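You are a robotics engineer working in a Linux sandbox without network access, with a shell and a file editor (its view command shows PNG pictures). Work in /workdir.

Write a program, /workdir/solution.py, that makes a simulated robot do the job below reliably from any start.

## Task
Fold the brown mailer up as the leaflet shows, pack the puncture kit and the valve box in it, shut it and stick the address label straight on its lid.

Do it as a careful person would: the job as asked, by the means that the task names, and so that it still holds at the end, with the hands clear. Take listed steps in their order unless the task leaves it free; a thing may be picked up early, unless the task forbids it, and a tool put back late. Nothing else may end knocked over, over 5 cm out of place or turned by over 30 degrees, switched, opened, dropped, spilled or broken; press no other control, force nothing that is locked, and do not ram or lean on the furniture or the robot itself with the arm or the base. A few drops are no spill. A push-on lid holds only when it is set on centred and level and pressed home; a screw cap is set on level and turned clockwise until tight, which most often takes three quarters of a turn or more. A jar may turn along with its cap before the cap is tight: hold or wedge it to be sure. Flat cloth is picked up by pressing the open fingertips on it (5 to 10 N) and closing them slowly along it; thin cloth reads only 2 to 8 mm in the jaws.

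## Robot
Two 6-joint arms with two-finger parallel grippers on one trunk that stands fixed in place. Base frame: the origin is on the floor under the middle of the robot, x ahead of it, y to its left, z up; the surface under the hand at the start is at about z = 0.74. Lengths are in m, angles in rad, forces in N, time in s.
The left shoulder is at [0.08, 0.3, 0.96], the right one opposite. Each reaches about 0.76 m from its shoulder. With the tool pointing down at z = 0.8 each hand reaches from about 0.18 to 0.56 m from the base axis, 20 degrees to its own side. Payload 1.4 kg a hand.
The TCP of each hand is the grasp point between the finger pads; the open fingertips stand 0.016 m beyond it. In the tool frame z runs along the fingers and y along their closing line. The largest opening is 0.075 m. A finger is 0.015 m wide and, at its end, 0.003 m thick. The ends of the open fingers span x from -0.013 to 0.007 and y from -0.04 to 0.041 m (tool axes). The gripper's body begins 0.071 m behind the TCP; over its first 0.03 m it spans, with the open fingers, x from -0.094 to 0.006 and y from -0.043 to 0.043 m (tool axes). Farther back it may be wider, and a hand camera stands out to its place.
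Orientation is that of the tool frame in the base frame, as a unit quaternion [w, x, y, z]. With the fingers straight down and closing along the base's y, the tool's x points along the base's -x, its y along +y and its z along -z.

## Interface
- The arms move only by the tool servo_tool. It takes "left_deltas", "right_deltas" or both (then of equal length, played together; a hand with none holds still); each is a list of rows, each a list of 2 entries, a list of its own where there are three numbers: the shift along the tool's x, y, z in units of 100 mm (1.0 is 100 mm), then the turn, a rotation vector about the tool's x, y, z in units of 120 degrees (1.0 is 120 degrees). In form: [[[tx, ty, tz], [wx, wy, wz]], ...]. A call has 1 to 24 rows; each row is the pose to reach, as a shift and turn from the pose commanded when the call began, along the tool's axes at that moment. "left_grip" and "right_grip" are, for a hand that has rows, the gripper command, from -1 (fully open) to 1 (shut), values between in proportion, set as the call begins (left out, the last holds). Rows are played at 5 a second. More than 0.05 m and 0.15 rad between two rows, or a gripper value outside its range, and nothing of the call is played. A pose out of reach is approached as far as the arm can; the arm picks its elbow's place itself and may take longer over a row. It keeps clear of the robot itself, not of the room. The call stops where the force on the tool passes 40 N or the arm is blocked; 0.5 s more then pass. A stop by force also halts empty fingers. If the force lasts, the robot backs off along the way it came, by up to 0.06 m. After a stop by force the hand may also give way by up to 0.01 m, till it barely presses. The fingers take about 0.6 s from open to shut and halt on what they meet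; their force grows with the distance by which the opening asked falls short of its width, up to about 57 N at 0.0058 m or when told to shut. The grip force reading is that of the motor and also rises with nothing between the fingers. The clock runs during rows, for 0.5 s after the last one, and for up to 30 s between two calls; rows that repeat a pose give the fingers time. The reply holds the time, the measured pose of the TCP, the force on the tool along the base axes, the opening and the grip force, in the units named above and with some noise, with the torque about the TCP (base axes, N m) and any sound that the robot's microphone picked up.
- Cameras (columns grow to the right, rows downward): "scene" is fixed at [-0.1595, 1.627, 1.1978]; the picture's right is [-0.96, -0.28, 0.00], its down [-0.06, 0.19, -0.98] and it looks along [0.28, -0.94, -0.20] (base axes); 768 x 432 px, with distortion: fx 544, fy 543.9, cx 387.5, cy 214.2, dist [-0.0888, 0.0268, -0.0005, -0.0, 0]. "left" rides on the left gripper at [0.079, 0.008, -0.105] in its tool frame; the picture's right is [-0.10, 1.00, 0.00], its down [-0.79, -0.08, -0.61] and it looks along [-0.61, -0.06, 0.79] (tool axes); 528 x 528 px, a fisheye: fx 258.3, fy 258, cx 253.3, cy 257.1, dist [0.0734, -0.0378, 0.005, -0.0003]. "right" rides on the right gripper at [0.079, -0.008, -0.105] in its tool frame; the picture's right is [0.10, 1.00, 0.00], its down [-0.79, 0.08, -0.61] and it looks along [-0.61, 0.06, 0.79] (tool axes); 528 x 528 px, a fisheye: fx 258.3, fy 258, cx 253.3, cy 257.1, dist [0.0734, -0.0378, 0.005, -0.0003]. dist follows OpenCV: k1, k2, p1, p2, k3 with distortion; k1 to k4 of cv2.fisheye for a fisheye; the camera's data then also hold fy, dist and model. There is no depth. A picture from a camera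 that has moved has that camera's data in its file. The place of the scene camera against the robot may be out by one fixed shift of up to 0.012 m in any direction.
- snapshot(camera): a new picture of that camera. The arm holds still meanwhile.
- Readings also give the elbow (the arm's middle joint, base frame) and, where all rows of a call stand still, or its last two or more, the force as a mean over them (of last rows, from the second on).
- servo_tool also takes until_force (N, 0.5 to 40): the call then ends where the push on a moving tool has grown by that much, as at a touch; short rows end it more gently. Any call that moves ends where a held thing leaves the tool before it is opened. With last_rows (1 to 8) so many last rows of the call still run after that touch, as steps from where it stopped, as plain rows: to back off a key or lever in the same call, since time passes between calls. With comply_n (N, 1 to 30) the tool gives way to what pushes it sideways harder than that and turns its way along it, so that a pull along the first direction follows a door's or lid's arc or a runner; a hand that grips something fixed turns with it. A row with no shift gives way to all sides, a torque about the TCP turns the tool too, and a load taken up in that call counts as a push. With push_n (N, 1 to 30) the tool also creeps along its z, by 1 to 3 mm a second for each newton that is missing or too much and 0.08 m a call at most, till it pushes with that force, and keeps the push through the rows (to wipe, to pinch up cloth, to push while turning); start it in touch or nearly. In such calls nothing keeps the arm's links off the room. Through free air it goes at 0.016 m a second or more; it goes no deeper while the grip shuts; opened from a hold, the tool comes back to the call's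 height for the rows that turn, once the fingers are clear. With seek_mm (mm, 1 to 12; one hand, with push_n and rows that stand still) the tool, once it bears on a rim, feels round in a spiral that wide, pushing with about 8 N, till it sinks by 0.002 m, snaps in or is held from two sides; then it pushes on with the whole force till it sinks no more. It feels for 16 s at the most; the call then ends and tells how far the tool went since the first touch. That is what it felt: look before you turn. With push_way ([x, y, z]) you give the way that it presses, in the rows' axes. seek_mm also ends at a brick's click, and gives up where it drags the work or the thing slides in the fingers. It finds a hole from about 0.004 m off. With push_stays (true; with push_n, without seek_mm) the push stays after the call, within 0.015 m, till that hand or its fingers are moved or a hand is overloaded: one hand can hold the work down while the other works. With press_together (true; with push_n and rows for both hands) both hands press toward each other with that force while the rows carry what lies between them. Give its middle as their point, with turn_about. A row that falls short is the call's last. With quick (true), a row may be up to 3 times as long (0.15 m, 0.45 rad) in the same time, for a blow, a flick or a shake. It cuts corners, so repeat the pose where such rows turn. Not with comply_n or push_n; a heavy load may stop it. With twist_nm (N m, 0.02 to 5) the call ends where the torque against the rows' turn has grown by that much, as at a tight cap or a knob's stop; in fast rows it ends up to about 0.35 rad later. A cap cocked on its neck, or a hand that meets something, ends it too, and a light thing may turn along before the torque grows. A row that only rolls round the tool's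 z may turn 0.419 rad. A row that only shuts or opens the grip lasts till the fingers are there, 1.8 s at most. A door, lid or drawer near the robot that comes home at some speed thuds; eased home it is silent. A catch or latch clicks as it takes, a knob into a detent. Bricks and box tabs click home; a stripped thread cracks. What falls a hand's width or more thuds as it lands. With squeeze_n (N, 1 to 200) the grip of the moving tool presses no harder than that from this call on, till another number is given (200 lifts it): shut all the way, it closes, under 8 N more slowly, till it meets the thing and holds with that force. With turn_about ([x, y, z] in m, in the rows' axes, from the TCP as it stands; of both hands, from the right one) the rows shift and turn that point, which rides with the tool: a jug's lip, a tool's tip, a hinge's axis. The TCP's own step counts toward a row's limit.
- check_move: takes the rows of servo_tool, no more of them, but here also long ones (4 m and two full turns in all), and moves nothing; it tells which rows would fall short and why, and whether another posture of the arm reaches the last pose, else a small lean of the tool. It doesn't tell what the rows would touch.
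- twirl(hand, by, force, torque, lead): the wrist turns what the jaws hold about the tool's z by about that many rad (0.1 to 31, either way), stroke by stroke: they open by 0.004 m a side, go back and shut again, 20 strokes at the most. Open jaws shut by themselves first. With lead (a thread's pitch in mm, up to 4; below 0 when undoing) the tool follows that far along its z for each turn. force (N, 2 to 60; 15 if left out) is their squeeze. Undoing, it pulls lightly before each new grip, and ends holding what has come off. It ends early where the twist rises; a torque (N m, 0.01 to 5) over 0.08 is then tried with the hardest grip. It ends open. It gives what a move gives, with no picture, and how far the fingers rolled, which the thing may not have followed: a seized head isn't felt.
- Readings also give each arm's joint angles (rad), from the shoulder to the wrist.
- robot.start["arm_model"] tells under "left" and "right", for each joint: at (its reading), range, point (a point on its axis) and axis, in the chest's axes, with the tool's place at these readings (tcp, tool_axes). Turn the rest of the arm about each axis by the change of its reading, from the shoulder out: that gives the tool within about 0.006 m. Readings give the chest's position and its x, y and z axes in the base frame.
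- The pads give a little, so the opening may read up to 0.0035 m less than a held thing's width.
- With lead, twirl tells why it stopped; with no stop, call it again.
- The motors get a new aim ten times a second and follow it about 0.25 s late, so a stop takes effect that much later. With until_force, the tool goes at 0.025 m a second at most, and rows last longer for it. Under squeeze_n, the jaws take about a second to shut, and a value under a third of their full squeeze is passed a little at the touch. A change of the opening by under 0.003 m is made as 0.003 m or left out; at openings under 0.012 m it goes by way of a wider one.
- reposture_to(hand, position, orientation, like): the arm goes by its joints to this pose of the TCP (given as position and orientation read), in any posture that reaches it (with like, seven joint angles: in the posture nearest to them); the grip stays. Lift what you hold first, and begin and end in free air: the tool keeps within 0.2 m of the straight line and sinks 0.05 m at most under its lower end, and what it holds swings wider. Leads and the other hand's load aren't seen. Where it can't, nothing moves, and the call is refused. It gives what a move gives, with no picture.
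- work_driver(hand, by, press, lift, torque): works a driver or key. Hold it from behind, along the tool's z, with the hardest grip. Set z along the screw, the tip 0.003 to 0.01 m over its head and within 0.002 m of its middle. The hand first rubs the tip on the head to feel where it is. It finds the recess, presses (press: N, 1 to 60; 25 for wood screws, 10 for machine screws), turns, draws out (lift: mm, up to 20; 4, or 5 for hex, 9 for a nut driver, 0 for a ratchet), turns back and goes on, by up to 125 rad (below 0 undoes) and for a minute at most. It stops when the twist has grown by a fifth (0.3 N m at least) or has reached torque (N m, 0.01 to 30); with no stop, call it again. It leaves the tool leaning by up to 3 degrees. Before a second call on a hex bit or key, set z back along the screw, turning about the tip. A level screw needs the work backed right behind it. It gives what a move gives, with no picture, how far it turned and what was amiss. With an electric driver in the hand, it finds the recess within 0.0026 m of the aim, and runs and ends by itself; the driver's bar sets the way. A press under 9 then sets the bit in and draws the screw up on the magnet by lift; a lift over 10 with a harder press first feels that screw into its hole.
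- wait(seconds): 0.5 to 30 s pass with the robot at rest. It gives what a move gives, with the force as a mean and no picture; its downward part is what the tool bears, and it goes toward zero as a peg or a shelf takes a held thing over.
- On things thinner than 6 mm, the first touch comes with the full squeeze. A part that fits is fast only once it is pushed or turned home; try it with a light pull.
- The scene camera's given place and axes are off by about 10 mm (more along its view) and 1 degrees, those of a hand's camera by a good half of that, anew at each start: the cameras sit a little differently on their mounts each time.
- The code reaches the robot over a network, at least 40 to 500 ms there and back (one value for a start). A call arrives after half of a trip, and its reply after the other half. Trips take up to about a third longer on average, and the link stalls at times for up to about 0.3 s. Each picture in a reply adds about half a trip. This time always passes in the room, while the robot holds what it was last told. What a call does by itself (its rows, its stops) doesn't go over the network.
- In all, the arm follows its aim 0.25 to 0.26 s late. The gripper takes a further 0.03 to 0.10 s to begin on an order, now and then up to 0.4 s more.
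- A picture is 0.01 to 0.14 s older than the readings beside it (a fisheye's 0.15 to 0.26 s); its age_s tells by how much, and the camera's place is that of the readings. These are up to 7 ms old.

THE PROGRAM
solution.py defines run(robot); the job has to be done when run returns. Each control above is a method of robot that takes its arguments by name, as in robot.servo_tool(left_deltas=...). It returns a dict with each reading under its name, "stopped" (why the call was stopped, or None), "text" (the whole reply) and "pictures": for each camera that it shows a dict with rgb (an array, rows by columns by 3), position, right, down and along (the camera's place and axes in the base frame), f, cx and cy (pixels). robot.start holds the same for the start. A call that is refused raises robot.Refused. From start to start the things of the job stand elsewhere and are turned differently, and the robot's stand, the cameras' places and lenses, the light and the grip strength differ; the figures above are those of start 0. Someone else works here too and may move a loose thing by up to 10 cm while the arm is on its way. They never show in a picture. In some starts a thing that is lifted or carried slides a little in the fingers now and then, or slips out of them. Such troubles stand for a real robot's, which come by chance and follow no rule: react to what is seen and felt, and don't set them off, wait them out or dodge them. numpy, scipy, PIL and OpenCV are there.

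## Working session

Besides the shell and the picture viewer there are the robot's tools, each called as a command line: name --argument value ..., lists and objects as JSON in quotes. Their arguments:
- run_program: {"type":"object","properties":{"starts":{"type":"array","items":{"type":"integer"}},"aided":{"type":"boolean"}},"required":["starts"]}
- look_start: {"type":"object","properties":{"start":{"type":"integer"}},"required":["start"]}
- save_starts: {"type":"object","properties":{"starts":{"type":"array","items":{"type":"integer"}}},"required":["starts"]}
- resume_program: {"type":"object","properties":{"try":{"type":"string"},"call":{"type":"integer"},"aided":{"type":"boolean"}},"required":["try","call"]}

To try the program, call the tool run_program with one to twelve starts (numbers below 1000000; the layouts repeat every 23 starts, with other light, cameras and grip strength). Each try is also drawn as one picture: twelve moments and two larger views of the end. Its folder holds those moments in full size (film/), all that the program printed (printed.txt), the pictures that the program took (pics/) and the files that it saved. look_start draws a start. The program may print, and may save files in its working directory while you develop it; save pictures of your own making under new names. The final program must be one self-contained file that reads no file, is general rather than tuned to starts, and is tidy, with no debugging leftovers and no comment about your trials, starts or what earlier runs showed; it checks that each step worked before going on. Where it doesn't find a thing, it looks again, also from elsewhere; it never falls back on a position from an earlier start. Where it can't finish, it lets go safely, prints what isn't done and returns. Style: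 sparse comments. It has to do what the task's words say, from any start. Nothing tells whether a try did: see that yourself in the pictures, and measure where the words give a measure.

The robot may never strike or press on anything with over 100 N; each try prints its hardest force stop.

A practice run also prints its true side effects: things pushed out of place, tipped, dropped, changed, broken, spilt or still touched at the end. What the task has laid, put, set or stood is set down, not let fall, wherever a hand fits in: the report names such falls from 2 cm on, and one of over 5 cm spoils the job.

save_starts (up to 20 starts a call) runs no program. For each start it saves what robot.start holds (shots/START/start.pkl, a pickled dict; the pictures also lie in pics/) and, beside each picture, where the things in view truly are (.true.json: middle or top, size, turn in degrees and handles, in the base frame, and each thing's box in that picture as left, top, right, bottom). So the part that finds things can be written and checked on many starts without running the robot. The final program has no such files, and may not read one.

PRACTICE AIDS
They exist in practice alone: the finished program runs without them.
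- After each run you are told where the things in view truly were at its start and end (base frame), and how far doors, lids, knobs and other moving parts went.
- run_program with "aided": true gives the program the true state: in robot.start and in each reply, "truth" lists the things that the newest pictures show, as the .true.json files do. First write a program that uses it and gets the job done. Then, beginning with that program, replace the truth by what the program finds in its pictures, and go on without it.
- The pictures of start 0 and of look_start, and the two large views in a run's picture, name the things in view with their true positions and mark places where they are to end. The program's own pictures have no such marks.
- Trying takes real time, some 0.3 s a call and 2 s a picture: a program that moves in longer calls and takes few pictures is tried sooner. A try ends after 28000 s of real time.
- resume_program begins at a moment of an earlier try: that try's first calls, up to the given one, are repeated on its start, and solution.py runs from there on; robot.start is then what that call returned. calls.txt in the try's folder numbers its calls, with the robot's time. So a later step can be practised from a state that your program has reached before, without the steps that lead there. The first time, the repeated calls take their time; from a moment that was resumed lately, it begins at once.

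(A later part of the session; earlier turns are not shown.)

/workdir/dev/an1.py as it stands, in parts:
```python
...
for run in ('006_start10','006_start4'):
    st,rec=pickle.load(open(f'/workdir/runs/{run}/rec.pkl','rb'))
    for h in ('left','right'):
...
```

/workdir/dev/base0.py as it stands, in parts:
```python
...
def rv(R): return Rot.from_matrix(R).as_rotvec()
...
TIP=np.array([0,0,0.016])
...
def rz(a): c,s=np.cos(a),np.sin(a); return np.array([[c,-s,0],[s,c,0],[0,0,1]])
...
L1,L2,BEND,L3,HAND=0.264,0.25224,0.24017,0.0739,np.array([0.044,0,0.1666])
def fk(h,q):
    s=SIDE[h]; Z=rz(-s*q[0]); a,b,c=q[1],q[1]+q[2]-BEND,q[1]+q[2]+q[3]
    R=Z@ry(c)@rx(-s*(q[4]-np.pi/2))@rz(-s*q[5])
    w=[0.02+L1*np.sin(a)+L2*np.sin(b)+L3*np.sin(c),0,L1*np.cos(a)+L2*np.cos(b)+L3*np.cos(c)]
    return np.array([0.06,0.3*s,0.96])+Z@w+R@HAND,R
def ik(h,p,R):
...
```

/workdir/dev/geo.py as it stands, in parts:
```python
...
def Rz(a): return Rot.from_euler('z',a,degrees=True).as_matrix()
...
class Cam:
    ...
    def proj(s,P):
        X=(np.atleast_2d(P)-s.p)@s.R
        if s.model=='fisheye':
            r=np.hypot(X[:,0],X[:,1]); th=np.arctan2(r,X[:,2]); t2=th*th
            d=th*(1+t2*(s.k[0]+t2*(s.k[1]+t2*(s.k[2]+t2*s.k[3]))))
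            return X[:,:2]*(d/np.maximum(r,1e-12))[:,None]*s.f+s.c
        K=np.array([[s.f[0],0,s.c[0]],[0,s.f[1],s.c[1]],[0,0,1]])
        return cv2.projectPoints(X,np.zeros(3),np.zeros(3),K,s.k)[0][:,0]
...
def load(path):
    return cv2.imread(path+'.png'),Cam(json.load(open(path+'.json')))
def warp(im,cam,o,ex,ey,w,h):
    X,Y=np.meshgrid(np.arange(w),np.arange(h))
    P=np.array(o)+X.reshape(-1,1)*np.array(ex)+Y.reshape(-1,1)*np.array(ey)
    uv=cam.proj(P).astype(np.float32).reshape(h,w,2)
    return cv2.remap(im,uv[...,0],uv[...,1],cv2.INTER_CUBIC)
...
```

View /workdir/tmp/a.png

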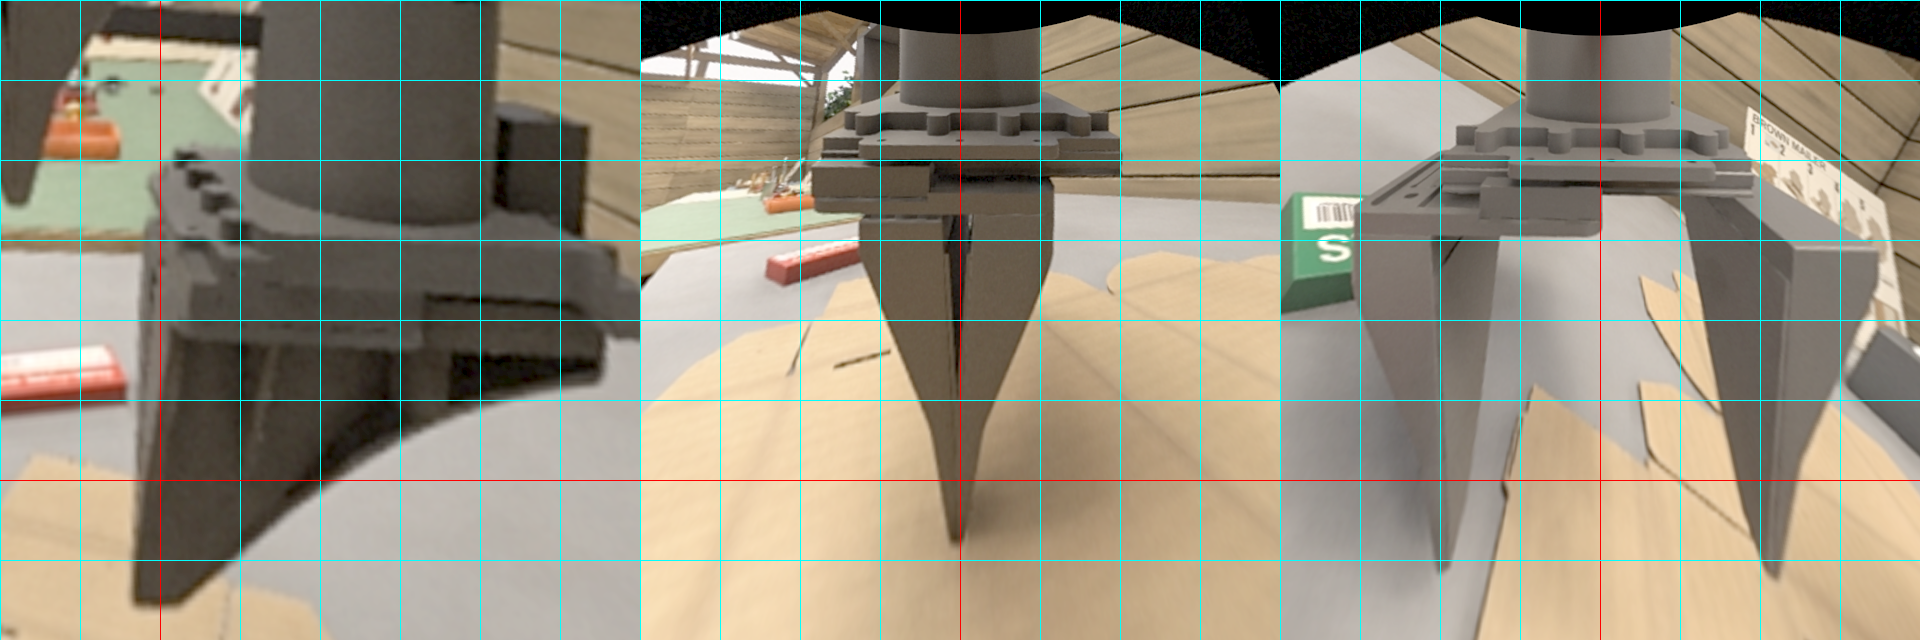

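```bash
cd /workdir/dev; cat > vis0.py <<'EOF'
from geo import *
from scipy.ndimage import map_coordinates
def ex(w): return Rot.from_rotvec(w).as_matrix()
HALF=[(0,-106.5),(7,-109.5),(10,-116.5),(80,-116.5),(112,-114.5),(134,-103),(134,-64),(138.3,-61.5),(138.3,-57.5),(199,-57.5),(199,57.5),(138.3,57.5),(138.3,61.5),(134,64),(134,103),(112,114.5),(80,116.5),(72,119),(80,121),(95,131),(108,148),(116,168),(116,212),(72,228),(70,236),(70,270),(66,279),(57,284),(0,284)]
def outline(half=HALF):
    P=np.array(half+[(-x,y) for x,y in half[-2:0:-1]],float)
    polys=[P]+[np.array([(sx*76.5+a*2,sy*32+b*12.5) for a,b in ((1,1),(1,-1),(-1,-1),(-1,1))]) for sx in (1,-1) for sy in (1,-1)][:0]
    pts=[];nr=[]
    for P in polys:
        for a,b in zip(P,np.roll(P,-1,0)):
            L=np.linalg.norm(b-a)
            if L<12: continue
            n=int(L/4); t=(b-a)/L
            for k in range(n): pts.append(a+(b-a)*(k+.5)/n); nr.append([t[1],-t[0]])
    return np.array(pts)*1e-3,np.array(nr)
def fitcam(im,cam,o,yaw,half=HALF,ret=False):
    pts,nr=outline(half); Rm=Rz(yaw)
    P0=np.c_[pts,np.zeros(len(pts))]@Rm.T+[o[0],o[1],0.74]; N=np.c_[nr,np.zeros(len(nr))]@Rm.T; T=np.cross(N,[0,0,1])
    f=cv2.GaussianBlur(im.astype(np.float32),(0,0),0.7); br=f[...,2]-f[...,0]; lum=f.mean(2)
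    p0,R0=cam.p.copy(),cam.R.copy(); x=np.zeros(6)
    def setx(x): cam.p=p0+x[:3]; cam.R=ex(x[3:])@R0
    for L in (30,25,16,10,6,4,3,3):
        setx(x)
        P=P0+np.where(((cam.p-P0)*N).sum(1)>0,0,0.003)[:,None]*[0,0,1]
        uv=cam.proj(P); t=cam.proj(P+T*1e-3)-uv; n=np.c_[t[:,1],-t[:,0]]; n/=np.linalg.norm(n,axis=1)[:,None]
        n*=np.sign(((cam.proj(P+N*1e-3)-uv)*n).sum(1))[:,None]
        s=np.arange(-L-3,L+3.1,0.5); S=uv[:,None]+n[:,None]*s[None,:,None]
        B=map_coordinates(br,[S[...,1],S[...,0]],order=1); Y=map_coordinates(lum,[S[...,1],S[...,0]],order=1)
        g=B[:,4:-8]-B[:,8:-4]; g=np.where((Y[:,12:]>0.5*Y[:,:-12])&(B[:,:-12]/(Y[:,:-12]+1)>0.3)&(Y[:,:-12]>80),g,0)
        k=np.clip(g.argmax(1),1,g.shape[1]-2); i=np.arange(len(k)); a,b,c=g[i,k-1],g[i,k],g[i,k+1]
        d=s[k+6]+0.25*np.clip((a-c)/np.minimum(a-2*b+c,-1e-6),-2,2)
        ok=(b>15)&(np.linalg.norm(uv-cam.c,axis=1)<285)&(uv.min(1)>4)&(uv.max(1)<523)
        tgt=uv+n*d[:,None]
        for it in range(4):
            def res(x): setx(x); return ((cam.proj(P[ok])-tgt[ok])*n[ok]).sum(1)
            r=res(x); J=np.array([(res(x+np.eye(6)[j]*1e-5)-r)/1e-5 for j in range(6)]).T
            w=1/(1+(r/max(0.5,L/6))**2); pr=np.diag([1/0.01**2]*3+[1/0.05**2]*3)*(L/3)**2
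            H=J.T@(J*w[:,None])+pr; x=x-np.linalg.solve(H,J.T@(w*r)+pr@x)
        r=res(x)
    return x,ok.sum(),np.median(np.abs(r)),np.sqrt(np.diag(np.linalg.inv(H))),H
if __name__=='__main__':
    import glob
    acc=np.zeros((1400,1400,3)); cnt=np.zeros((1400,1400,1)); data={}
    for run in ('006_start10','006_start4'):
        st,rec=pickle.load(open(f'../runs/{run}/rec.pkl','rb')); data[run]=[]
        for c,r,cmd,rd in rec:
            if not c: continue
            pic=r['pictures'][c]; im=pic['rgb'][...,::-1]; cam=Cam(pic); c0=Cam(pic)
            m=[t for t in r['truth'] if t['name']=='brown mailer'][0]
            piv={t['name'][13:]:np.array(t['pivot']) for t in r['truth'] if 'pivot' in t}
            x,n,med,sd,H=fitcam(im,cam,m['centre'],m['yaw'])
            data[run].append((c,rd,c0,cam,H,n,med,m))
            if run=='006_start10': print(c,n,round(med,2),np.round(x[:3]*1e3,1),np.round(np.degrees(x[3:]),1),np.round(sd[:3]*1e3,1))
            if n>150 and med<0.6:
                k=0.0003; R=Rz(m['yaw']); o=np.r_[m['centre'][:2],0.743]
                w=warp(im,cam,o+R@[-0.21,0.295,0],R@[k,0,0],R@[0,-k,0],1400,1400).astype(float)
                X,Y=np.meshgrid(np.arange(1400)*k-0.21,0.295-np.arange(1400)*k); P=np.stack([X,Y,0*X],-1)@R.T+o; D=np.linalg.norm(P-cam.p,axis=2)
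                wt=(cv2.erode((w.mean(2)>75).astype(np.uint8),np.ones((15,15)))|cv2.morphologyEx((w.mean(2)>75).astype(np.uint8),cv2.MORPH_CLOSE,np.ones((25,25)))*0)*((cam.p[2]-0.74)/D**2)**4+1e-6
                acc+=w*wt[...,None]; cnt+=wt[...,None]
    pickle.dump(data,open('../tmp/cams.pkl','wb'))
    w=(acc/cnt); w=np.clip(w+1.5*(w-cv2.GaussianBlur(w,(0,0),6)),0,255).astype(np.uint8); cv2.imwrite('../tmp/blank.png',w)
    for x in range(-200,201,20): cv2.line(w,(int((x+210)/.3),0),(int((x+210)/.3),12),(255,0,0),1)
    pts,_=outline()
    for p in pts:
        if p[0]>0: cv2.circle(w,(int(round((p[0]+.21)/.0003)),int(round((.295-p[1])/.0003))),1,(0,0,255),-1)
    cv2.imwrite('../tmp/a.png',w)
EOF
python3 vis0.py
```

```text
right 240 0.76 [-5.6  6.9  6.1] [-0.9 -0.3  2.4] [0.5 1.2 0.4]
right 203 0.55 [-3.1 -0.5 -0.8] [ 1.  -0.8  1.6] [0.3 0.7 0.8]
right 183 0.52 [-3.9  3.4  0.7] [-0.3 -0.9  0.8] [0.8 1.3 0.4]
right 221 0.6 [ 8.3 -5.9 -0.5] [ 1.2 -1.1  3.2] [0.8 1.1 0.5]
right 188 0.89 [-4.8  1.   3.2] [-0.8 -1.6  2.4] [0.7 1.8 0.6]
right 228 0.88 [-8.1  2.4  0.4] [-0.9 -2.5  2.3] [0.9 1.8 0.6]
right 248 0.59 [-6.  -8.2  3.8] [ 1.1 -3.1  1.1] [0.7 1.2 0.3]
right 205 0.66 [-4.6 -3.9 -0.4] [-0.  -0.7  2.2] [0.5 1.7 1.3]
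right 183 0.49 [-2.8 -0.8  2.6] [ 0.  -1.4  1.4] [1.2 1.3 0.6]
right 223 0.53 [-0.6  3.4  1.7] [ 0.1 -0.9  3. ] [0.9 1.1 0.9]
right 224 0.54 [ 4.6 -7.2  0.1] [ 0.7 -2.6  3.2] [1.  1.1 0.7]
right 265 0.64 [ 3.6 -0.6 -3.9] [ 2.3 -0.1  1.3] [0.6 1.4 0.5]
right 173 0.4 [ 5.6 -0.2  1.7] [ 0.3 -0.7  2.8] [0.8 0.7 0.9]
right 235 0.7 [ 2.9 -0.5 -7. ] [ 2.4 -1.2  2.3] [0.8 1.4 0.5]
right 199 0.73 [-1.8 -1.6  0.1] [-0.  -1.8  2.8] [0.7 1.8 0.8]
right 227 0.84 [ 1.5 -4.4 -1.5] [ 0.8 -0.8  2.6] [0.9 1.3 0.7]
right 216 0.78 [ 0.  -4.7  4.2] [ 0.9 -1.1  3.3] [0.4 1.  0.4]
right 190 0.61 [  3.5 -11.7   1.3] [ 1.5 -0.5  3.5] [0.6 1.  0.3]
right 193 0.57 [  4.4 -12.3   2.1] [ 1.6 -0.6  3.3] [0.7 1.  0.3]
right 213 0.64 [  3.1 -11.2   1.5] [ 0.9 -0.8  3.3] [0.7 1.1 0.4]
right 213 0.63 [  3.  -11.4   1.4] [ 0.9 -0.8  3.3] [0.7 1.1 0.4]
right 213 0.59 [  3.1 -11.4   1.4] [ 0.9 -0.8  3.3] [0.7 1.1 0.4]
left 175 0.92 [ 7.1 -1.4 -6.9] [0.4 0.9 1.3] [0.6 0.9 0.3]
left 210 0.77 [-3.3 -0.3 -5.4] [-0.3  1.9  3.1] [0.4 0.8 0.4]
left 195 0.73 [  4.2   6.5 -10. ] [-2.6  0.3  1.4] [0.4 1.  0.5]
left 192 0.73 [10.2 -8.3 -2.8] [1.2 0.9 1.6] [0.5 0.7 0.6]
left 226 0.87 [  5.8  -1.  -13.8] [ 0.5 -1.   1.8] [0.9 1.9 0.9]
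left 194 0.73 [13.2  2.8 -9.5] [1.5 1.1 2.3] [0.6 0.9 0.8]
left 251 0.66 [ 0.2 -3.5 -2.8] [-0.5  1.9  2. ] [0.5 1.1 0.6]
left 191 0.81 [ 8.3  3.  -6.9] [-0.4 -0.   1.3] [0.5 1.4 0.6]
left 200 0.8 [13.7  3.1 -8. ] [0.3 0.2 2.2] [0.6 1.1 0.5]
left 214 0.63 [-4.4 -4.6 -3.7] [-0.1  1.6  2.5] [0.8 1.3 0.5]
left 217 0.71 [13.6 -4.8 -9.4] [1.6 0.7 2.4] [0.7 1.2 0.4]
left 204 0.93 [ 5.3  1.9 -3.8] [-1.3  1.6  2.2] [0.6 1.5 0.7]
left 158 0.66 [ 8.3  4.7 -4.6] [0.2 0.8 1. ] [0.5 1.6 0.6]
left 221 0.72 [12.8  2.9 -4.9] [-1.5  0.2  2.2] [1.4 1.7 1.1]
left 181 0.51 [ 4.  -6.1 -4.2] [0.8 2.6 1.6] [1.8 1.2 0.7]
left 276 0.87 [ 7.5 -4.2 -6.9] [-0.1  0.4  1.3] [0.9 1.1 0.4]
left 203 0.69 [ 6.1  6.  -2.2] [0.4 1.5 1.4] [0.4 1.  0.4]
left 189 0.52 [ 5.9  2.8 -4.5] [-0.4  0.7  1.6] [0.3 0.9 0.3]
left 188 0.53 [ 5.8  3.3 -3.6] [-0.5  0.7  1.6] [0.3 0.9 0.3]
left 215 0.56 [ 6.4  2.6 -3.5] [-0.7  1.   1.2] [0.3 1.1 0.4]
left 213 0.5 [ 5.5  3.8 -3.7] [-0.7  1.   1.1] [0.3 1.1 0.4]
left 210 0.5 [ 5.5  3.8 -3.7] [-0.8  1.   1.1] [0.3 1.1 0.4]
```

View /workdir/tmp/a.png

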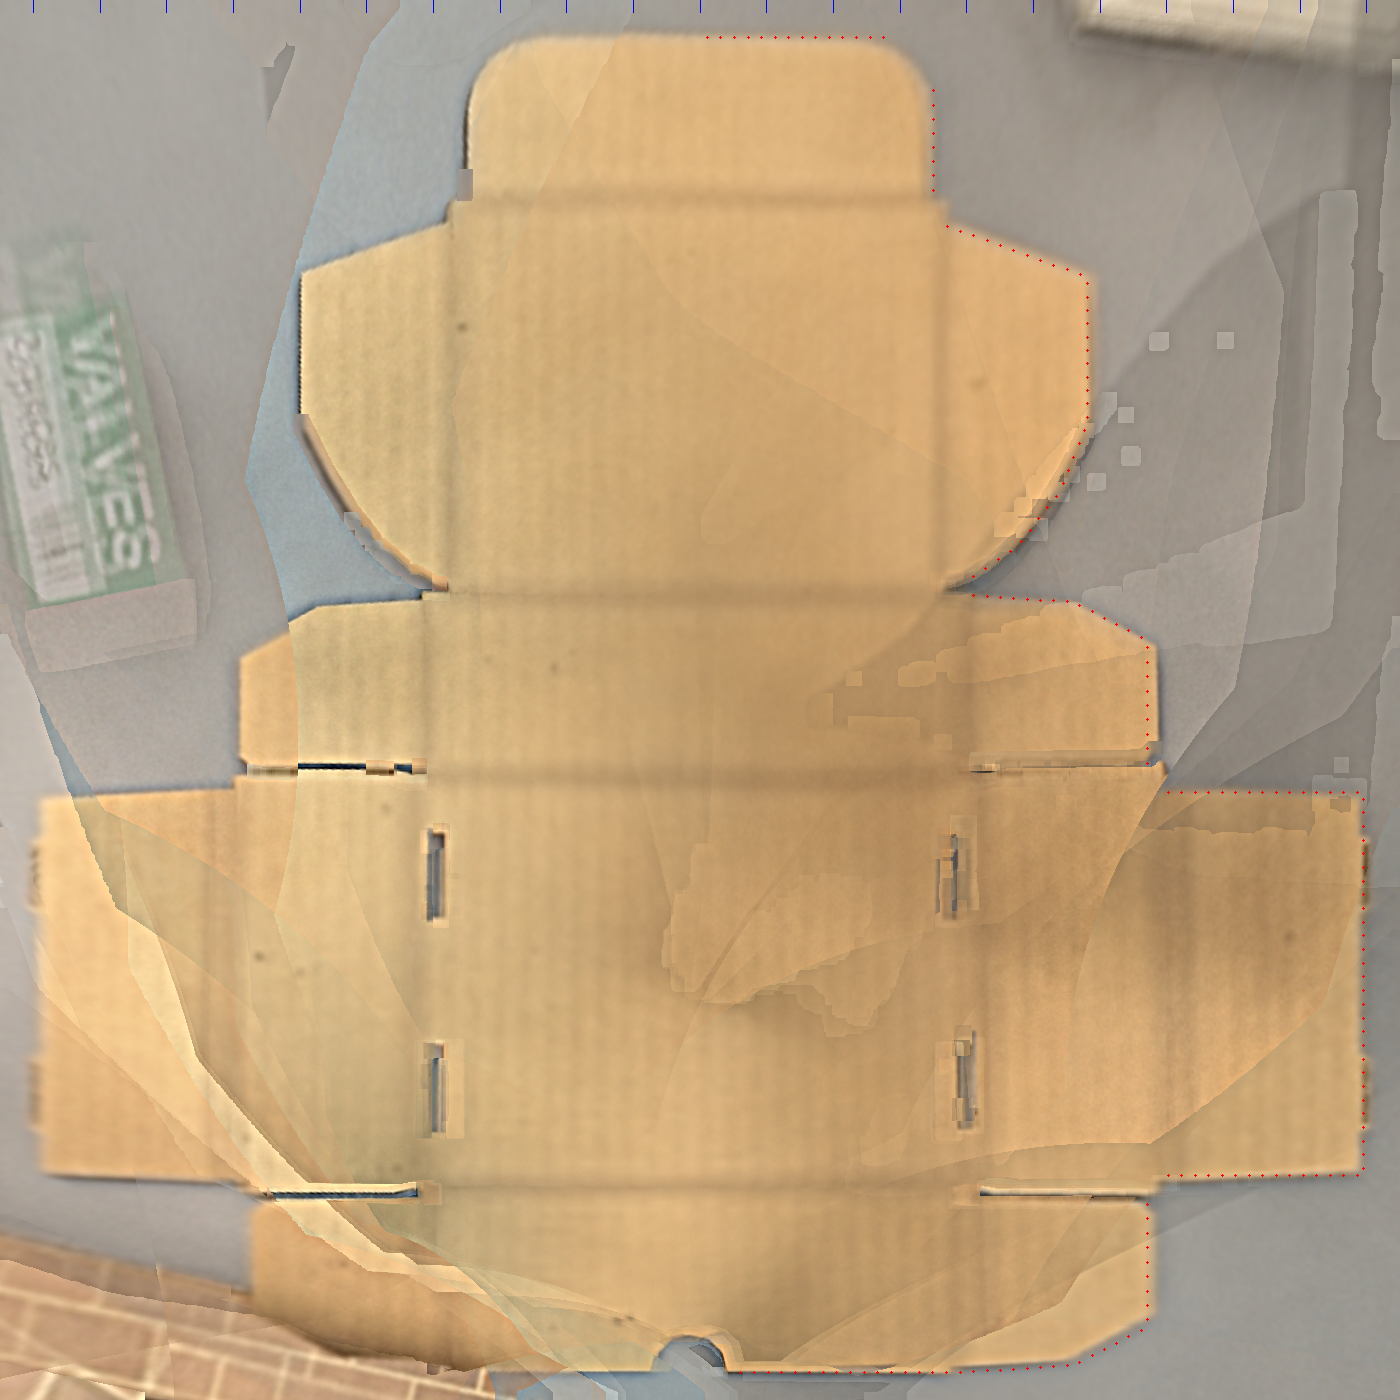

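```bash
cd /workdir/dev; cat > an2.py <<'EOF'
from vis0 import *
half=[(0,-106.5),(7,-109.5),(10,-116.5),(80,-116.5),(112,-114.5),(136.5,-103),(136.5,-64),(138.3,-61.5),(138.3,-59.5),(198,-57),(198,57),(138.3,59.5),(138.3,61.5),(136.5,64),(136.5,103),(112,114.5),(80,116.5),(72,119),(80,121),(95,131),(108,148),(118,170),(118,213),(73,229),(68,236),(68,266),(63,279),(50,284),(0,284)]
for rep in range(2):
  pts,nr=outline(half); dev=[]; data={}
  for run in ('006_start10','006_start4'):
    st,rec=pickle.load(open(f'../runs/{run}/rec.pkl','rb')); data[run]=[]
    for c,r,cmd,rd in rec:
        if not c: continue
        pic=r['pictures'][c]; im=np.ascontiguousarray(pic['rgb'][...,::-1]); cam=Cam(pic); c0=Cam(pic)
        m=[t for t in r['truth'] if t['name']=='brown mailer'][0]
        x,n,med,sd,H=fitcam(im,cam,m['centre'],m['yaw'],half)
        data[run].append((c,rd,c0,cam,H,n,med,m))
        Rm=Rz(m['yaw']); P0=np.c_[pts,0*pts[:,0]]@Rm.T+[*m['centre'][:2],0.74]; N=np.c_[nr,0*nr[:,0]]@Rm.T
        P=P0+np.where(((cam.p-P0)*N).sum(1)>0,0,0.003)[:,None]*[0,0,1]
        s=np.arange(-7,7.01,0.25); S=cam.proj((P[:,None]+N[:,None]*s[None,:,None]*1e-3).reshape(-1,3)).reshape(len(P),-1,2)
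        f=cv2.GaussianBlur(im.astype(np.float32),(0,0),0.7)
        B=map_coordinates(f[...,2]-f[...,0],[S[...,1],S[...,0]],order=1); Y=map_coordinates(f.mean(2),[S[...,1],S[...,0]],order=1)
        hi,lo=B[:,:6].mean(1),B[:,-6:].mean(1)
        e=(np.clip((B-lo[:,None])/(hi-lo+1e-6)[:,None],-.2,1.2)).sum(1)*0.25-7.125
        ok=(hi-lo>40)&(Y[:,-1]>70)&(np.linalg.norm(S[:,0]-S[:,-1],axis=1)>11)
        dev.append(np.where(ok,e,np.nan))
  dev=np.array(dev); H2=np.array(half)*1e-3
  print('median res',np.median([d[6] for v in data.values() for d in v]))
  for a,b in zip(H2[:-1],H2[1:]):
    q=np.c_[np.abs(pts[:,0]),pts[:,1]]; L=np.linalg.norm(b-a); t=(q-a)@(b-a)/L**2; d=np.linalg.norm(q-a-t[:,None]*(b-a),axis=1)
    sel=(d<1e-5)&(t>0)&(t<1)
    if sel.any(): print(a*1e3,b*1e3,[round(float(np.nanmedian(dev[:,sel&(t>=u)&(t<u+1/3)])),1) for u in (0,1/3,2/3)],'L/R',[round(float(np.nanmedian(dev[:,sel&(pts[:,0]*u>0)])),1) for u in (-1,1)])
  break
pickle.dump(data,open('../tmp/cams.pkl','wb'))
EOF
python3 an2.py 2>/dev/null
```

```text
median res 0.36175730230590397
[  10.  -116.5] [  80.  -116.5] [-0.0, 0.2, 0.2] L/R [0.0, 0.2]
[  80.  -116.5] [ 112.  -114.5] [-1.7, -1.7, -1.7] L/R [-1.8, -1.7]
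[ 112.  -114.5] [ 136.5 -103. ] [-2.1, -2.5, -3.0] L/R [-2.5, -2.4]
[ 136.5 -103. ] [136.5 -64. ] [-0.2, 0.0, -0.2] L/R [-0.1, -0.1]
[138.3 -59.5] [198. -57.] [-0.1, -0.3, -0.5] L/R [-0.3, -0.2]
[198. -57.] [198.  57.] [1.5, 0.0, 1.7] L/R [0.8, 0.2]
[198.  57.] [138.3  59.5] [-0.4, -0.2, -0.1] L/R [-0.2, -0.3]
[136.5  64. ] [136.5 103. ] [0.5, 1.0, 0.7] L/R [0.9, 0.6]
[136.5 103. ] [112.  114.5] [-2.5, -1.9, -1.5] L/R [-1.8, -2.0]
[112.  114.5] [ 80.  116.5] [-1.7, -1.6, -1.9] L/R [-1.6, -1.8]
[ 80. 121.] [ 95. 131.] [-2.5, -1.4, -1.5] L/R [-1.5, -1.5]
[ 95. 131.] [108. 148.] [-1.5, -1.3, -1.5] L/R [-1.4, -1.6]
[108. 148.] [118. 170.] [-1.5, -0.8, -0.4] L/R [-0.7, -1.0]
[118. 170.] [118. 213.] [0.1, 0.1, 0.1] L/R [0.3, -0.0]
[118. 213.] [ 73. 229.] [0.0, 0.1, 0.2] L/R [0.2, nan]
[ 68. 236.] [ 68. 266.] [0.5, -0.2, -0.3] L/R [-0.0, -0.3]
[ 68. 266.] [ 63. 279.] [-0.3, -0.3, -1.3] L/R [-0.7, -1.1]
[ 63. 279.] [ 50. 284.] [-1.1, -0.2, -0.2] L/R [-0.2, nan]
[ 50. 284.] [  0. 284.] [nan, nan, nan] L/R [nan, nan]
```

```bash
cd /workdir/dev; python3 - <<'EOF'
s=open('vis0.py').read()
a=s.index('HALF=');b=s.index('def outline')
s=s[:a]+"HALF=[(0,-106.5),(7,-109.5),(10,-116.5),(80,-116.5),(80,-114.8),(111,-112.8),(136.7,-100.5),(136.7,-64),(138.3,-61.5),(138.3,-59.5),(198,-56.5),(198,-45),(200.3,-42),(200.3,-22),(198,-19),(198,19),(200.3,22),(200.3,42),(198,45),(198,56.5),(138.3,59.5),(138.3,61.5),(136.7,64),(136.7,100.5),(111,112.8),(80,114.8),(73,120),(82,124),(94,132.3),(106.8,149),(117.8,170),(118,213),(73,229),(68,236),(68,266),(62.3,278.4),(50,283.8),(0,283.8)]\n"+s[b:]
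open('vis0.py','w').write(s)
EOF
python3 vis0.py >/dev/null; cat > an3.py <<'EOF'
import os,sys; sys.path.insert(0,'/workdir/dev'); os.chdir('/workdir/tmp')
from geo import *
exec(open('/workdir/dev/base0.py').read())
from scipy.optimize import least_squares
data=pickle.load(open('cams.pkl','rb'))
def grav(h,q):
    def U(q):
        a,b,c=q[1],q[1]+q[2]-BEND,q[1]+q[2]+q[3]; p,R=fk(h,q)
        z1=L1*np.cos(a); z2=z1+L2*np.cos(b); z3=z2+L3*np.cos(c)
        return 9.81*(1.47*z1/2+0.98*(z1+z2)/2+0.47*(z2+z3)/2+0.4*z3+0.8*(p+R@[-0.044,0,-0.11])[2])
    return np.array([(U(q+np.eye(6)[j]*1e-5)-U(q))/1e-5 for j in range(6)])
for run,D in data.items():
    D=[d for i,d in enumerate(D) if (run=='006_start10' or i%22<17)]
    print(run,np.median([d[6] for d in D]))
    Q=[];G=[];C=[]
    for c,rd,c0,cam,H,n,med,m in D:
        q=np.array(rd[c+'_joint angles'])[[0,1,3,4,5,6]]; Q.append(q); G.append(grav(c,q)); p,R=fk(c,q); C.append((R.T@(c0.p-p),R.T@c0.R))
    def model(x,i):
        c=D[i][0]; k=x[3:][:24] if c=='left' else x[27:]
        p,R=fk(c,Q[i]+k[:6]-k[12:18]*G[i]+k[18:24]*(Q[i]-[0.7,0.8,1.2,0.7,1.57,0.7]))
        return p+R@(C[i][0]+k[6:9]),R@ex(k[9:12])@C[i][1]
    def err(x,i):
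        c,rd,c0,cam,H,n,med,m=D[i]; p,R=model(x,i); o=np.array(m['centre']); Z=rz(x[2])
        return np.r_[Z@(cam.p-o)+o+[x[0],x[1],0]-p,rv(Z@cam.R@R.T)]
    for name,sg,sc in (('offsets',1e-7,1e-7),('+sag',1,1e-7),('+scale',1,1)):
        sd=np.r_[1e-3,1e-3,0.005,np.tile(np.r_[[0.04]*6,[0.005]*3,[0.015]*3,sg*np.array([1e-3,.005,.005,.02,.02,.02]),[sc*0.02]*6],2)]
        Ls=[np.linalg.cholesky(np.linalg.inv(np.linalg.inv(d[4])*0.5+np.diag([3e-4**2]*3+[1e-3**2]*3))).T for d in D]
        r=least_squares(lambda x:np.concatenate([Ls[i]@err(x*sd,i) for i in range(len(D))]+[x]),np.zeros(51),loss='soft_l1')
        x=r.x*sd; E=np.array([err(x,i) for i in range(len(D))])
        # error at the fingertip
        T=np.array([E[i,:3]+np.cross(E[i,3:],D[i][3].R@C[i][1].T@(TIP-C[i][0])) for i in range(len(D))])
        print(name,'cost %.0f'%r.cost,'cam mm',np.round(E[:,:3].std(0)*1e3,1),'deg',np.round(np.degrees(E[:,3:].std(0)),2),'tip',np.round(T.std(0)*1e3,1))
        if name!='+scale' or 1:
          for k in (x[3:27],x[27:]): print('    off',np.round(np.degrees(k[:6]),1),'cam',np.round(k[6:9]*1e3,1),np.round(np.degrees(k[9:12]),1),'sag',np.round(k[12:18]*1e3,1),'sc',np.round(k[18:]*100,1))
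    if run=='006_start10': print(np.round(np.c_[T*1e3,np.degrees(E[:,3:])][[16,17,18,19,20,21,38,39,40,41,42,43]],1))
EOF
python3 an3.py
```

```text
006_start10 0.208686338164083
offsets cost 833 cam mm [1.8 2.1 1.5] deg [0.49 0.45 0.62] tip [1.4 2.1 1.3]
    off [-0.9 -0.2  1.7 -0.5 -0.5  1.7] cam [-3.4 -2.7  2.2] [ 0.3 -0.4  0.1] sag [ 0.  0. -0. -0. -0.  0.] sc [ 0.  0. -0. -0. -0. -0.]
    off [ 0.6  0.1  1.3 -2.8 -0.8 -2.3] cam [-1.5  0.9 -7.5] [-0.1  0.  -0.3] sag [ 0. -0.  0. -0.  0.  0.] sc [ 0. -0.  0.  0.  0. -0.]
+sag cost 736 cam mm [1.4 2.3 1.5] deg [0.46 0.35 0.62] tip [1.1 2.  1.3]
    off [-0.7 -2.   1.5 -0.2 -0.8  1.8] cam [-2.5 -2.9  7.5] [ 0.1 -0.7  0. ] sag [ 0.   1.7  1.1 22.  10.1  0. ] sc [ 0. -0. -0.  0. -0. -0.]
    off [ 0.8 -3.5  3.1 -2.4 -0.6 -2.1] cam [-1.2  0.6  1.5] [-0.1 -0.1 -0.3] sag [-0.   3.4 -4.3 31.4 85.4 -0. ] sc [ 0. -0.  0.  0.  0. -0.]
+scale cost 655 cam mm [1.4 2.2 1.5] deg [0.43 0.33 0.56] tip [1.1 1.8 1.3]
    off [-0.9 -0.   0.2 -0.2 -0.5  1.8] cam [-3.5 -3.   6.2] [ 0.2 -0.4  0. ] sag [-0.  -1.2  6.   3.5 -1.5 -0. ] sc [-0.6  1.4 -0.2 -1.5 -0.5 -0.7]
    off [ 0.8 -1.7  2.8 -2.2 -0.7 -2.4] cam [-1.1  0.9 -1.7] [-0.3 -0.3 -0.3] sag [ 0.   1.5 -4.   9.  -1.4  0. ] sc [-3.3 -1.3 -1.5 -2.  -4.3  0. ]
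[[-1.   1.1  2.5 -0.2 -0.2  0.7]
 [ 0.3 -0.7 -0.7 -0.   0.1  0.2]
 [ 1.4 -1.2  0.4  0.1  0.1  0. ]
 [ 0.4 -0.6 -0.6  0.   0.   0.1]
 [ 0.3 -0.7 -0.8  0.   0.   0. ]
 [ 0.3 -0.8 -0.8  0.   0.   0.1]
 [-0.9  5.2  0.4  1.   0.9 -0.2]
 [ 0.5  1.7 -0.9 -0.  -0.  -0.1]
 [ 0.5  1.9  0.  -0.1 -0.1 -0.1]
 [ 1.1  0.5  0.  -0.2 -0.  -0.2]
 [ 0.3  0.7 -0.3 -0.2 -0.1 -0.3]
 [ 0.3  0.6 -0.3 -0.2 -0.1 -0.3]]
006_start4 0.20624707088097985
offsets cost 531 cam mm [1.5 2.1 0.9] deg [0.23 0.39 0.52] tip [1.1 1.9 1. ]
    off [ 0.9  0.1  0.5 -2.1 -0.6  2.2] cam [ 1.7 -2.4  0.1] [ 0.3 -0.4 -0.1] sag [-0.  0.  0. -0.  0. -0.] sc [-0. -0.  0. -0.  0. -0.]
    off [-1.9  0.6  0.5  1.7  0.7  1.1] cam [0.5 0.7 1.8] [0.2 0.1 0.1] sag [0. 0. 0. 0. 0. 0.] sc [ 0.  0.  0.  0.  0. -0.]
+sag cost 465 cam mm [1.6 2.3 0.8] deg [0.22 0.28 0.53] tip [1.2 1.8 0.8]
    off [ 0.8 -1.3  0.5 -2.2 -0.6  2.3] cam [ 1.2 -2.5  2.8] [ 0.3 -0.4 -0. ] sag [ 0.   1.2  2.1 10.8 13.1 -0. ] sc [ 0. -0. -0. -0.  0. -0.]
    off [-1.7 -0.3 -1.4  1.9  1.   1.2] cam [0.4 1.  5.1] [-0.1  0.2  0.1] sag [ 0.   0.7  6.1 13.2 18.5  0. ] sc [ 0.  0.  0.  0.  0. -0.]
+scale cost 399 cam mm [1.4 2.  0.9] deg [0.23 0.24 0.52] tip [1.1 1.5 0.9]
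    off [ 0.6  0.5  1.3 -2.7 -0.5  2.4] cam [ 1.2 -1.9 -1.1] [ 0.2 -0.3  0. ] sag [ 0.  -1.2  0.9  6.  10.1 -0. ] sc [-1.9 -0.6 -2.  -1.1  0.5 -0.9]
    off [-1.5 -1.1 -0.9  1.9  1.1  1.1] cam [-0.2  0.5  3.5] [-0.2  0.3  0.1] sag [-0.   2.5  3.  13.4 -3.2 -0. ] sc [-1.2 -2.3 -0.4 -0.1 -0.9 -0.8]
```

```bash
cd /workdir/dev; cat > an4.py <<'EOF'
import os,sys; sys.path.insert(0,'/workdir/dev'); os.chdir('/workdir/tmp')
from geo import *
exec(open('/workdir/dev/base0.py').read())
from scipy.optimize import least_squares
data=pickle.load(open('cams.pkl','rb'))
src=open('/workdir/dev/an3.py').read(); exec(src[src.index('def grav'):src.index('for run,D')])
for run,D in data.items():
    st,rec=pickle.load(open(f'/workdir/runs/{run}/rec.pkl','rb'))
    S1=[];S2=[];S3=[]; qp={}; dirn={'left':np.zeros(6),'right':np.zeros(6)}
    for c,r,cmd,rd in rec:
        if c:
            q=np.array(rd[c+'_joint angles'])[[0,1,3,4,5,6]]; S1.append(dirn[c].copy()); S2.append(np.clip((ik(c,*cmd[c])-q)/0.006,-1,1)); S3.append(np.tanh(grav(c,q)/0.1))
        else:
            for h in dirn:
                q=np.array(r[h+'_joint angles'])[[0,1,3,4,5,6]]
                if h in qp: dirn[h]=np.clip(dirn[h]+np.where(np.abs(q-qp[h])>0.002,(q-qp[h])/0.005,0),-1,1)
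                qp[h]=q
    idx=[i for i,d in enumerate(D) if (run=='006_start10' or i%22<17)]
    D=[D[i] for i in idx]
    Q=[];G=[];C=[]
    for c,rd,c0,cam,H,n,med,m in D:
        q=np.array(rd[c+'_joint angles'])[[0,1,3,4,5,6]]; Q.append(q); G.append(grav(c,q)); p,R=fk(c,q); C.append((R.T@(c0.p-p),R.T@c0.R))
    def model(x,i):
        c=D[i][0]; k=x[3:][:24] if c=='left' else x[27:]
        p,R=fk(c,Q[i]+k[:6]-k[12:18]*G[i]+k[18:24]*S[idx[i]])
        return p+R@(C[i][0]+k[6:9]),R@ex(k[9:12])@C[i][1]
    def err(x,i):
        c,rd,c0,cam,H,n,med,m=D[i]; p,R=model(x,i); o=np.array(m['centre']); Z=rz(x[2])
        return np.r_[Z@(cam.p-o)+o+[x[0],x[1],0]-p,rv(Z@cam.R@R.T)]
    for name,S in (('dir',S1),('cmd',S2),('grav',S3)):
        sd=np.r_[1e-3,1e-3,0.005,np.tile(np.r_[[0.04]*6,[0.005]*3,[0.015]*3,np.array([1e-3,.005,.005,.02,.02,.02]),[0.01]*6],2)]
        Ls=[np.linalg.cholesky(np.linalg.inv(np.linalg.inv(d[4])*0.5+np.diag([3e-4**2]*3+[1e-3**2]*3))).T for d in D]
        r=least_squares(lambda x:np.concatenate([Ls[i]@err(x*sd,i) for i in range(len(D))]+[x]),np.zeros(51),loss='soft_l1')
        x=r.x*sd; E=np.array([err(x,i) for i in range(len(D))])
        T=np.array([E[i,:3]+np.cross(E[i,3:],D[i][3].R@C[i][1].T@(TIP-C[i][0])) for i in range(len(D))])
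        print(name,'cost %.0f'%r.cost,'cam mm',np.round(E[:,:3].std(0)*1e3,1),'deg',np.round(np.degrees(E[:,3:].std(0)),2),'tip',np.round(T.std(0)*1e3,1))
        for k in (x[3:27],x[27:]): print('    off',np.round(np.degrees(k[:6]),1),'cam',np.round(k[6:9]*1e3,1),np.round(np.degrees(k[9:12]),1),'sag',np.round(k[12:18]*1e3,1),'bl',np.round(k[18:]*1e3,1))
EOF
python3 an4.py
```

```text
dir cost 525 cam mm [1.2 1.9 1.3] deg [0.36 0.29 0.46] tip [1.  1.5 1.2]
    off [-1.1 -0.1 -0.  -0.1 -0.7  1.3] cam [-3.5 -3.5  4.7] [ 0.  -0.5  0. ] sag [-0.   0.4  2.   4.9  7.9 -0. ] bl [-3.6 -0.4  0.3 -6.8 -1.3 -8. ]
    off [ 0.2 -1.5  1.2 -1.8 -0.6 -2.4] cam [-0.2 -0.6 -1.9] [-0.4 -0.2 -0.2] sag [ 0.   2.3 -2.8 20.4 27.9 -0. ] bl [-4.4 -3.5 -2.4 -4.8 -3.4 -3.3]
cmd cost 533 cam mm [1.2 1.9 1.4] deg [0.43 0.29 0.39] tip [0.9 1.7 1.2]
    off [-1.  -1.   0.6 -0.3 -0.5  1.9] cam [-3.4 -3.1  5.8] [ 0.  -0.3  0.1] sag [-0.   1.   2.2 18.7  0.1  0. ] bl [ -5.1  -0.   -0.   -3.7  -3.1 -11.2]
    off [ 0.4 -1.9  2.  -1.8 -0.8 -2.6] cam [-0.9 -0.2 -0.4] [-0.3 -0.2 -0.2] sag [-0.   2.3 -4.8 22.6 37.2  0. ] bl [-5.6 -2.6 -1.6 -2.8 -4.8 -6.7]
grav cost 724 cam mm [1.5 2.3 1.5] deg [0.43 0.33 0.63] tip [1.2 1.9 1.3]
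    off [-0.7 -1.6  1.5 -0.3 -0.7  1.8] cam [-2.8 -3.   7.3] [ 0.2 -0.7  0.1] sag [ 0.   1.3  0.9 14.   9.9  0. ] bl [-0.   1.5 -1.4 -4.1 -0.4 -0. ]
    off [ 0.8 -3.3  2.7 -2.2 -0.6 -2.2] cam [-0.9  0.4  1.6] [-0.2 -0.1 -0.2] sag [-0.   3.3 -3.7 25.4  4.8  0. ] bl [ -0.    2.1  -1.9  -3.7 -10.7   0. ]
dir cost 288 cam mm [1.4 1.9 0.9] deg [0.21 0.22 0.32] tip [1.  1.5 0.8]
    off [ 0.6 -2.   0.9 -2.1 -0.5  2.6] cam [ 1.5 -2.5  3.3] [ 0.3 -0.3 -0.1] sag [-0.   2.   1.2 10.5 27.1  0. ] bl [ -1.5  -0.9   0.4  -1.    1.  -10.2]
    off [-1.4  0.4 -1.9  2.   1.2  1.2] cam [-0.4  0.3  3.4] [-0.2  0.2  0.1] sag [-0.   0.3  5.9 14.5  5.6 -0. ] bl [-2.5 -1.  -0.8 -0.2 -2.7 -5.6]
cmd cost 301 cam mm [1.2 2.  0.9] deg [0.2  0.22 0.36] tip [0.8 1.6 0.9]
    off [ 0.6 -1.8  0.8 -2.2 -0.5  2.6] cam [ 1.5 -2.3  2.7] [ 0.3 -0.3 -0.1] sag [ 0.   1.7  1.8  9.3 20.1 -0. ] bl [ -1.7  -1.   -0.4  -2.1  -0.6 -10.4]
    off [-1.5  0.5 -1.8  2.1  1.1  1.2] cam [0.1 0.4 3.5] [-0.2  0.3  0.1] sag [-0.   0.2  5.1 12.2  6.5  0. ] bl [-2.7 -1.5 -1.6 -1.9 -1.5 -7.1]
grav cost 461 cam mm [1.6 2.2 0.9] deg [0.24 0.28 0.53] tip [1.2 1.7 0.8]
    off [ 0.9 -1.2  0.4 -1.6 -0.6  2.3] cam [ 1.2 -2.5  2.8] [ 0.3 -0.4 -0. ] sag [-0.   1.2  2.  11.  22.4  0. ] bl [ 0.   1.2 -0.5  9.2  1.6 -0. ]
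    off [-1.7 -0.3 -1.3  1.9  1.1  1.2] cam [0.3 1.1 4.9] [-0.1  0.3  0.1] sag [-0.   0.6  6.1  8.5 -4.8  0. ] bl [ 0.   0.3  1.2 -2.6 -4.4  0. ]
```

```bash
cd /workdir/dev; cat > an5.py <<'EOF'
import os,sys; sys.path.insert(0,'/workdir/dev'); os.chdir('/workdir/tmp')
exec(open('/workdir/dev/base0.py').read())
def jac(h,q):
    p,R=fk(h,q); J=[]
    for j in range(6):
        p2,R2=fk(h,q+np.eye(6)[j]*1e-6); J.append(np.r_[p2-p,rv(R2@R.T)]/1e-6)
    return np.array(J).T
for run in ('006_start10','006_start4'):
    st,rec=pickle.load(open(f'/workdir/runs/{run}/rec.pkl','rb'))
    for h in ('left','right'):
        A=[];qcp=None
        for c,r,cmd,_ in rec:
            if c: continue
            q=np.array(r[h+'_joint angles'])[[0,1,3,4,5,6]]; qc=ik(h,*cmd[h])
            if qcp is not None and np.abs(qc-qcp).max()>1e-4: A.append(np.r_[qc-q,-jac(h,q).T@np.r_[r[h+'_force'],r[h+'_torque']],(cmd[h][0]+cmd[h][1]@TIP)[2],r[h+'_force']])
            qcp=qc
        A=np.array(A); ok=np.abs(A[:,:6]).max(1)<0.1
        print(run,h,[ (round(np.polyfit(A[ok,j],A[ok,6+j],1)[0]),round(np.corrcoef(A[ok,j],A[ok,6+j])[0,1],2)) for j in range(6)])
        c=A[:,12]<0.745; print(np.c_[np.round(A[c,:6]*1e3),np.round(A[c,6:12],2),A[c,13:]])
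EOF
python3 an5.py | sed 's/np.float64//g'
```

```text
006_start10 left [(42, (0.47)), (20, (0.4)), (59, (0.71)), (0, (0.01)), (3, (0.18)), (3, (0.19))]
[[   4.     31.     21.    -38.      5.      2.      0.15    2.79    1.1    -0.18    0.18    0.01   -0.7     1.6     8.6 ]
 [   5.     85.     26.    -97.     12.      2.      0.69    6.14    1.46   -1.14    0.34    0.1    -2.8     6.6    20.8 ]
 [  -0.    161.     35.   -197.     -1.      1.      0.11   -0.27    0.03    0.06   -0.01   -0.03    0.7    -0.5    -1.  ]]
006_start10 right [(29, (0.48)), (26, (0.54)), (60, (0.83)), (-1, (-0.02)), (-1, (-0.06)), (4, (0.32))]
[[  -5.     38.      6.    -32.     -6.      3.      0.      2.38    0.43   -0.52    0.21    0.07   -1.9    -2.5     8.7 ]
 [   2.     93.     11.    -92.     17.      3.      0.53    6.36    1.35   -1.25    0.43    0.13   -3.7    -7.     22.9 ]
 [   2.    170.     35.   -206.      2.      1.      0.29   -0.02    0.42    0.27   -0.12   -0.04    1.5     0.7    -0.7 ]]
006_start4 left [(31, (0.49)), (36, (0.62)), (73, (0.77)), (1, (0.03)), (-1, (-0.08)), (6, (0.47))]
[[  3.    29.     6.   -16.     6.    -8.     0.42   1.67   0.55  -0.19  -0.03   0.02  -0.4    1.7    5.2 ]
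 [  6.    78.    13.   -72.    14.    -5.     0.7    5.86   1.21  -1.24   0.38   0.08  -4.2    6.    19.7 ]
 [  1.    24.     9.     1.     4.    -8.     0.34   1.17   0.02  -0.03  -0.07   0.01  -1.3    2.2    4.6 ]
 [  3.    54.     9.    48.    11.    -9.    -0.08   4.21   0.7    0.56   0.34  -0.11  -5.1    4.2   14.2 ]]
006_start4 right [(11, (0.14)), (28, (0.54)), (65, (0.73)), (-3, (-0.06)), (7, (0.34)), (5, (0.31))]
[[ -5.    40.    11.   -29.     7.     7.    -0.     1.97   0.1   -0.67   0.19   0.1   -2.3   -2.8    6.6 ]
 [ -1.    84.    15.   -83.    19.     7.     0.07   5.64   1.08  -1.3    0.48   0.09  -4.7   -5.7   17.6 ]
 [  3.    47.    10.     6.     5.    -8.     0.09   3.18   0.57   0.07   0.04  -0.02  -3.2   -3.9   10.4 ]
 [  2.    75.    13.    58.     7.    -8.     0.05   4.53   0.83   0.41   0.09  -0.05  -4.7   -5.5   14.  ]]
```

```bash
cd /workdir; sed -n '72,86p' runs/006_start10/log.txt | cut -c1-260; grep -c '!!' runs/006_start*/log.txt
```

```text
41 right tip [ 0.375  -0.0527  0.8364] err mm [ 1.3  3.5 -2.5] deg [-0.   0.1 -0.3] F [0.7, 0.5, 0.8] gap 0.0
   !! None ['head pan, tilt: [-0.148, 1.15]']
42 right tip [ 0.3666 -0.0598  0.8564] err mm [-0.1 -1.7 -7.4] deg [-0.5  0.5 -0.1] F [-0.5, -1.3, -1.3] gap 0.0
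   !! None ['head pan, tilt: [-0.148, 1.15]']
43 right tip [ 0.342  -0.0531  0.814 ] err mm [1.3 1.3 4.4] deg [-0.2 -0.8  0.4] F [-1.3, 0.2, 1.4] gap 0.0
   !! None ['head pan, tilt: [-0.148, 1.15]']
44 snap right {} [([0.295, -0.01, 0.741], -76.0, 0)]
45 right tip [ 0.3453 -0.0508  0.8128] err mm [-2.9 -1.9 -0.5] deg [-0.5 -0.5  0.3] F [-1.4, -0.7, -0.2] gap 0.0
   !! None ['head pan, tilt: [-0.148, 1.15]']
46 right tip [ 0.3425 -0.0532  0.8161] err mm [ 1.4  1.6 -2.7] deg [-0.4 -0.6  0.3] F [2.2, 1.1, -0.3] gap 0.0
   !! None ['head pan, tilt: [-0.148, 1.15]']
47 right tip [ 0.282  -0.0436  0.8779] err mm [-0.5 -2.2  1.6] deg [ 0.6  0.  -0.1] F [-1.5, -0.9, 0.0] gap 0.0
   !! None ['head pan, tilt: [-0.148, 1.15]']
48 snap right {} [([0.295, -0.01, 0.741], -76.0, 0)]
49 right tip [ 0.2696 -0.0503  0.8781] err mm [ 2.1 -1.1 -3.3] deg [-0.1  0.5  0.2] F [2.9, 2.2, 0.7] gap 0.0
runs/006_start10/log.txt:119
runs/006_start4/log.txt:0
```

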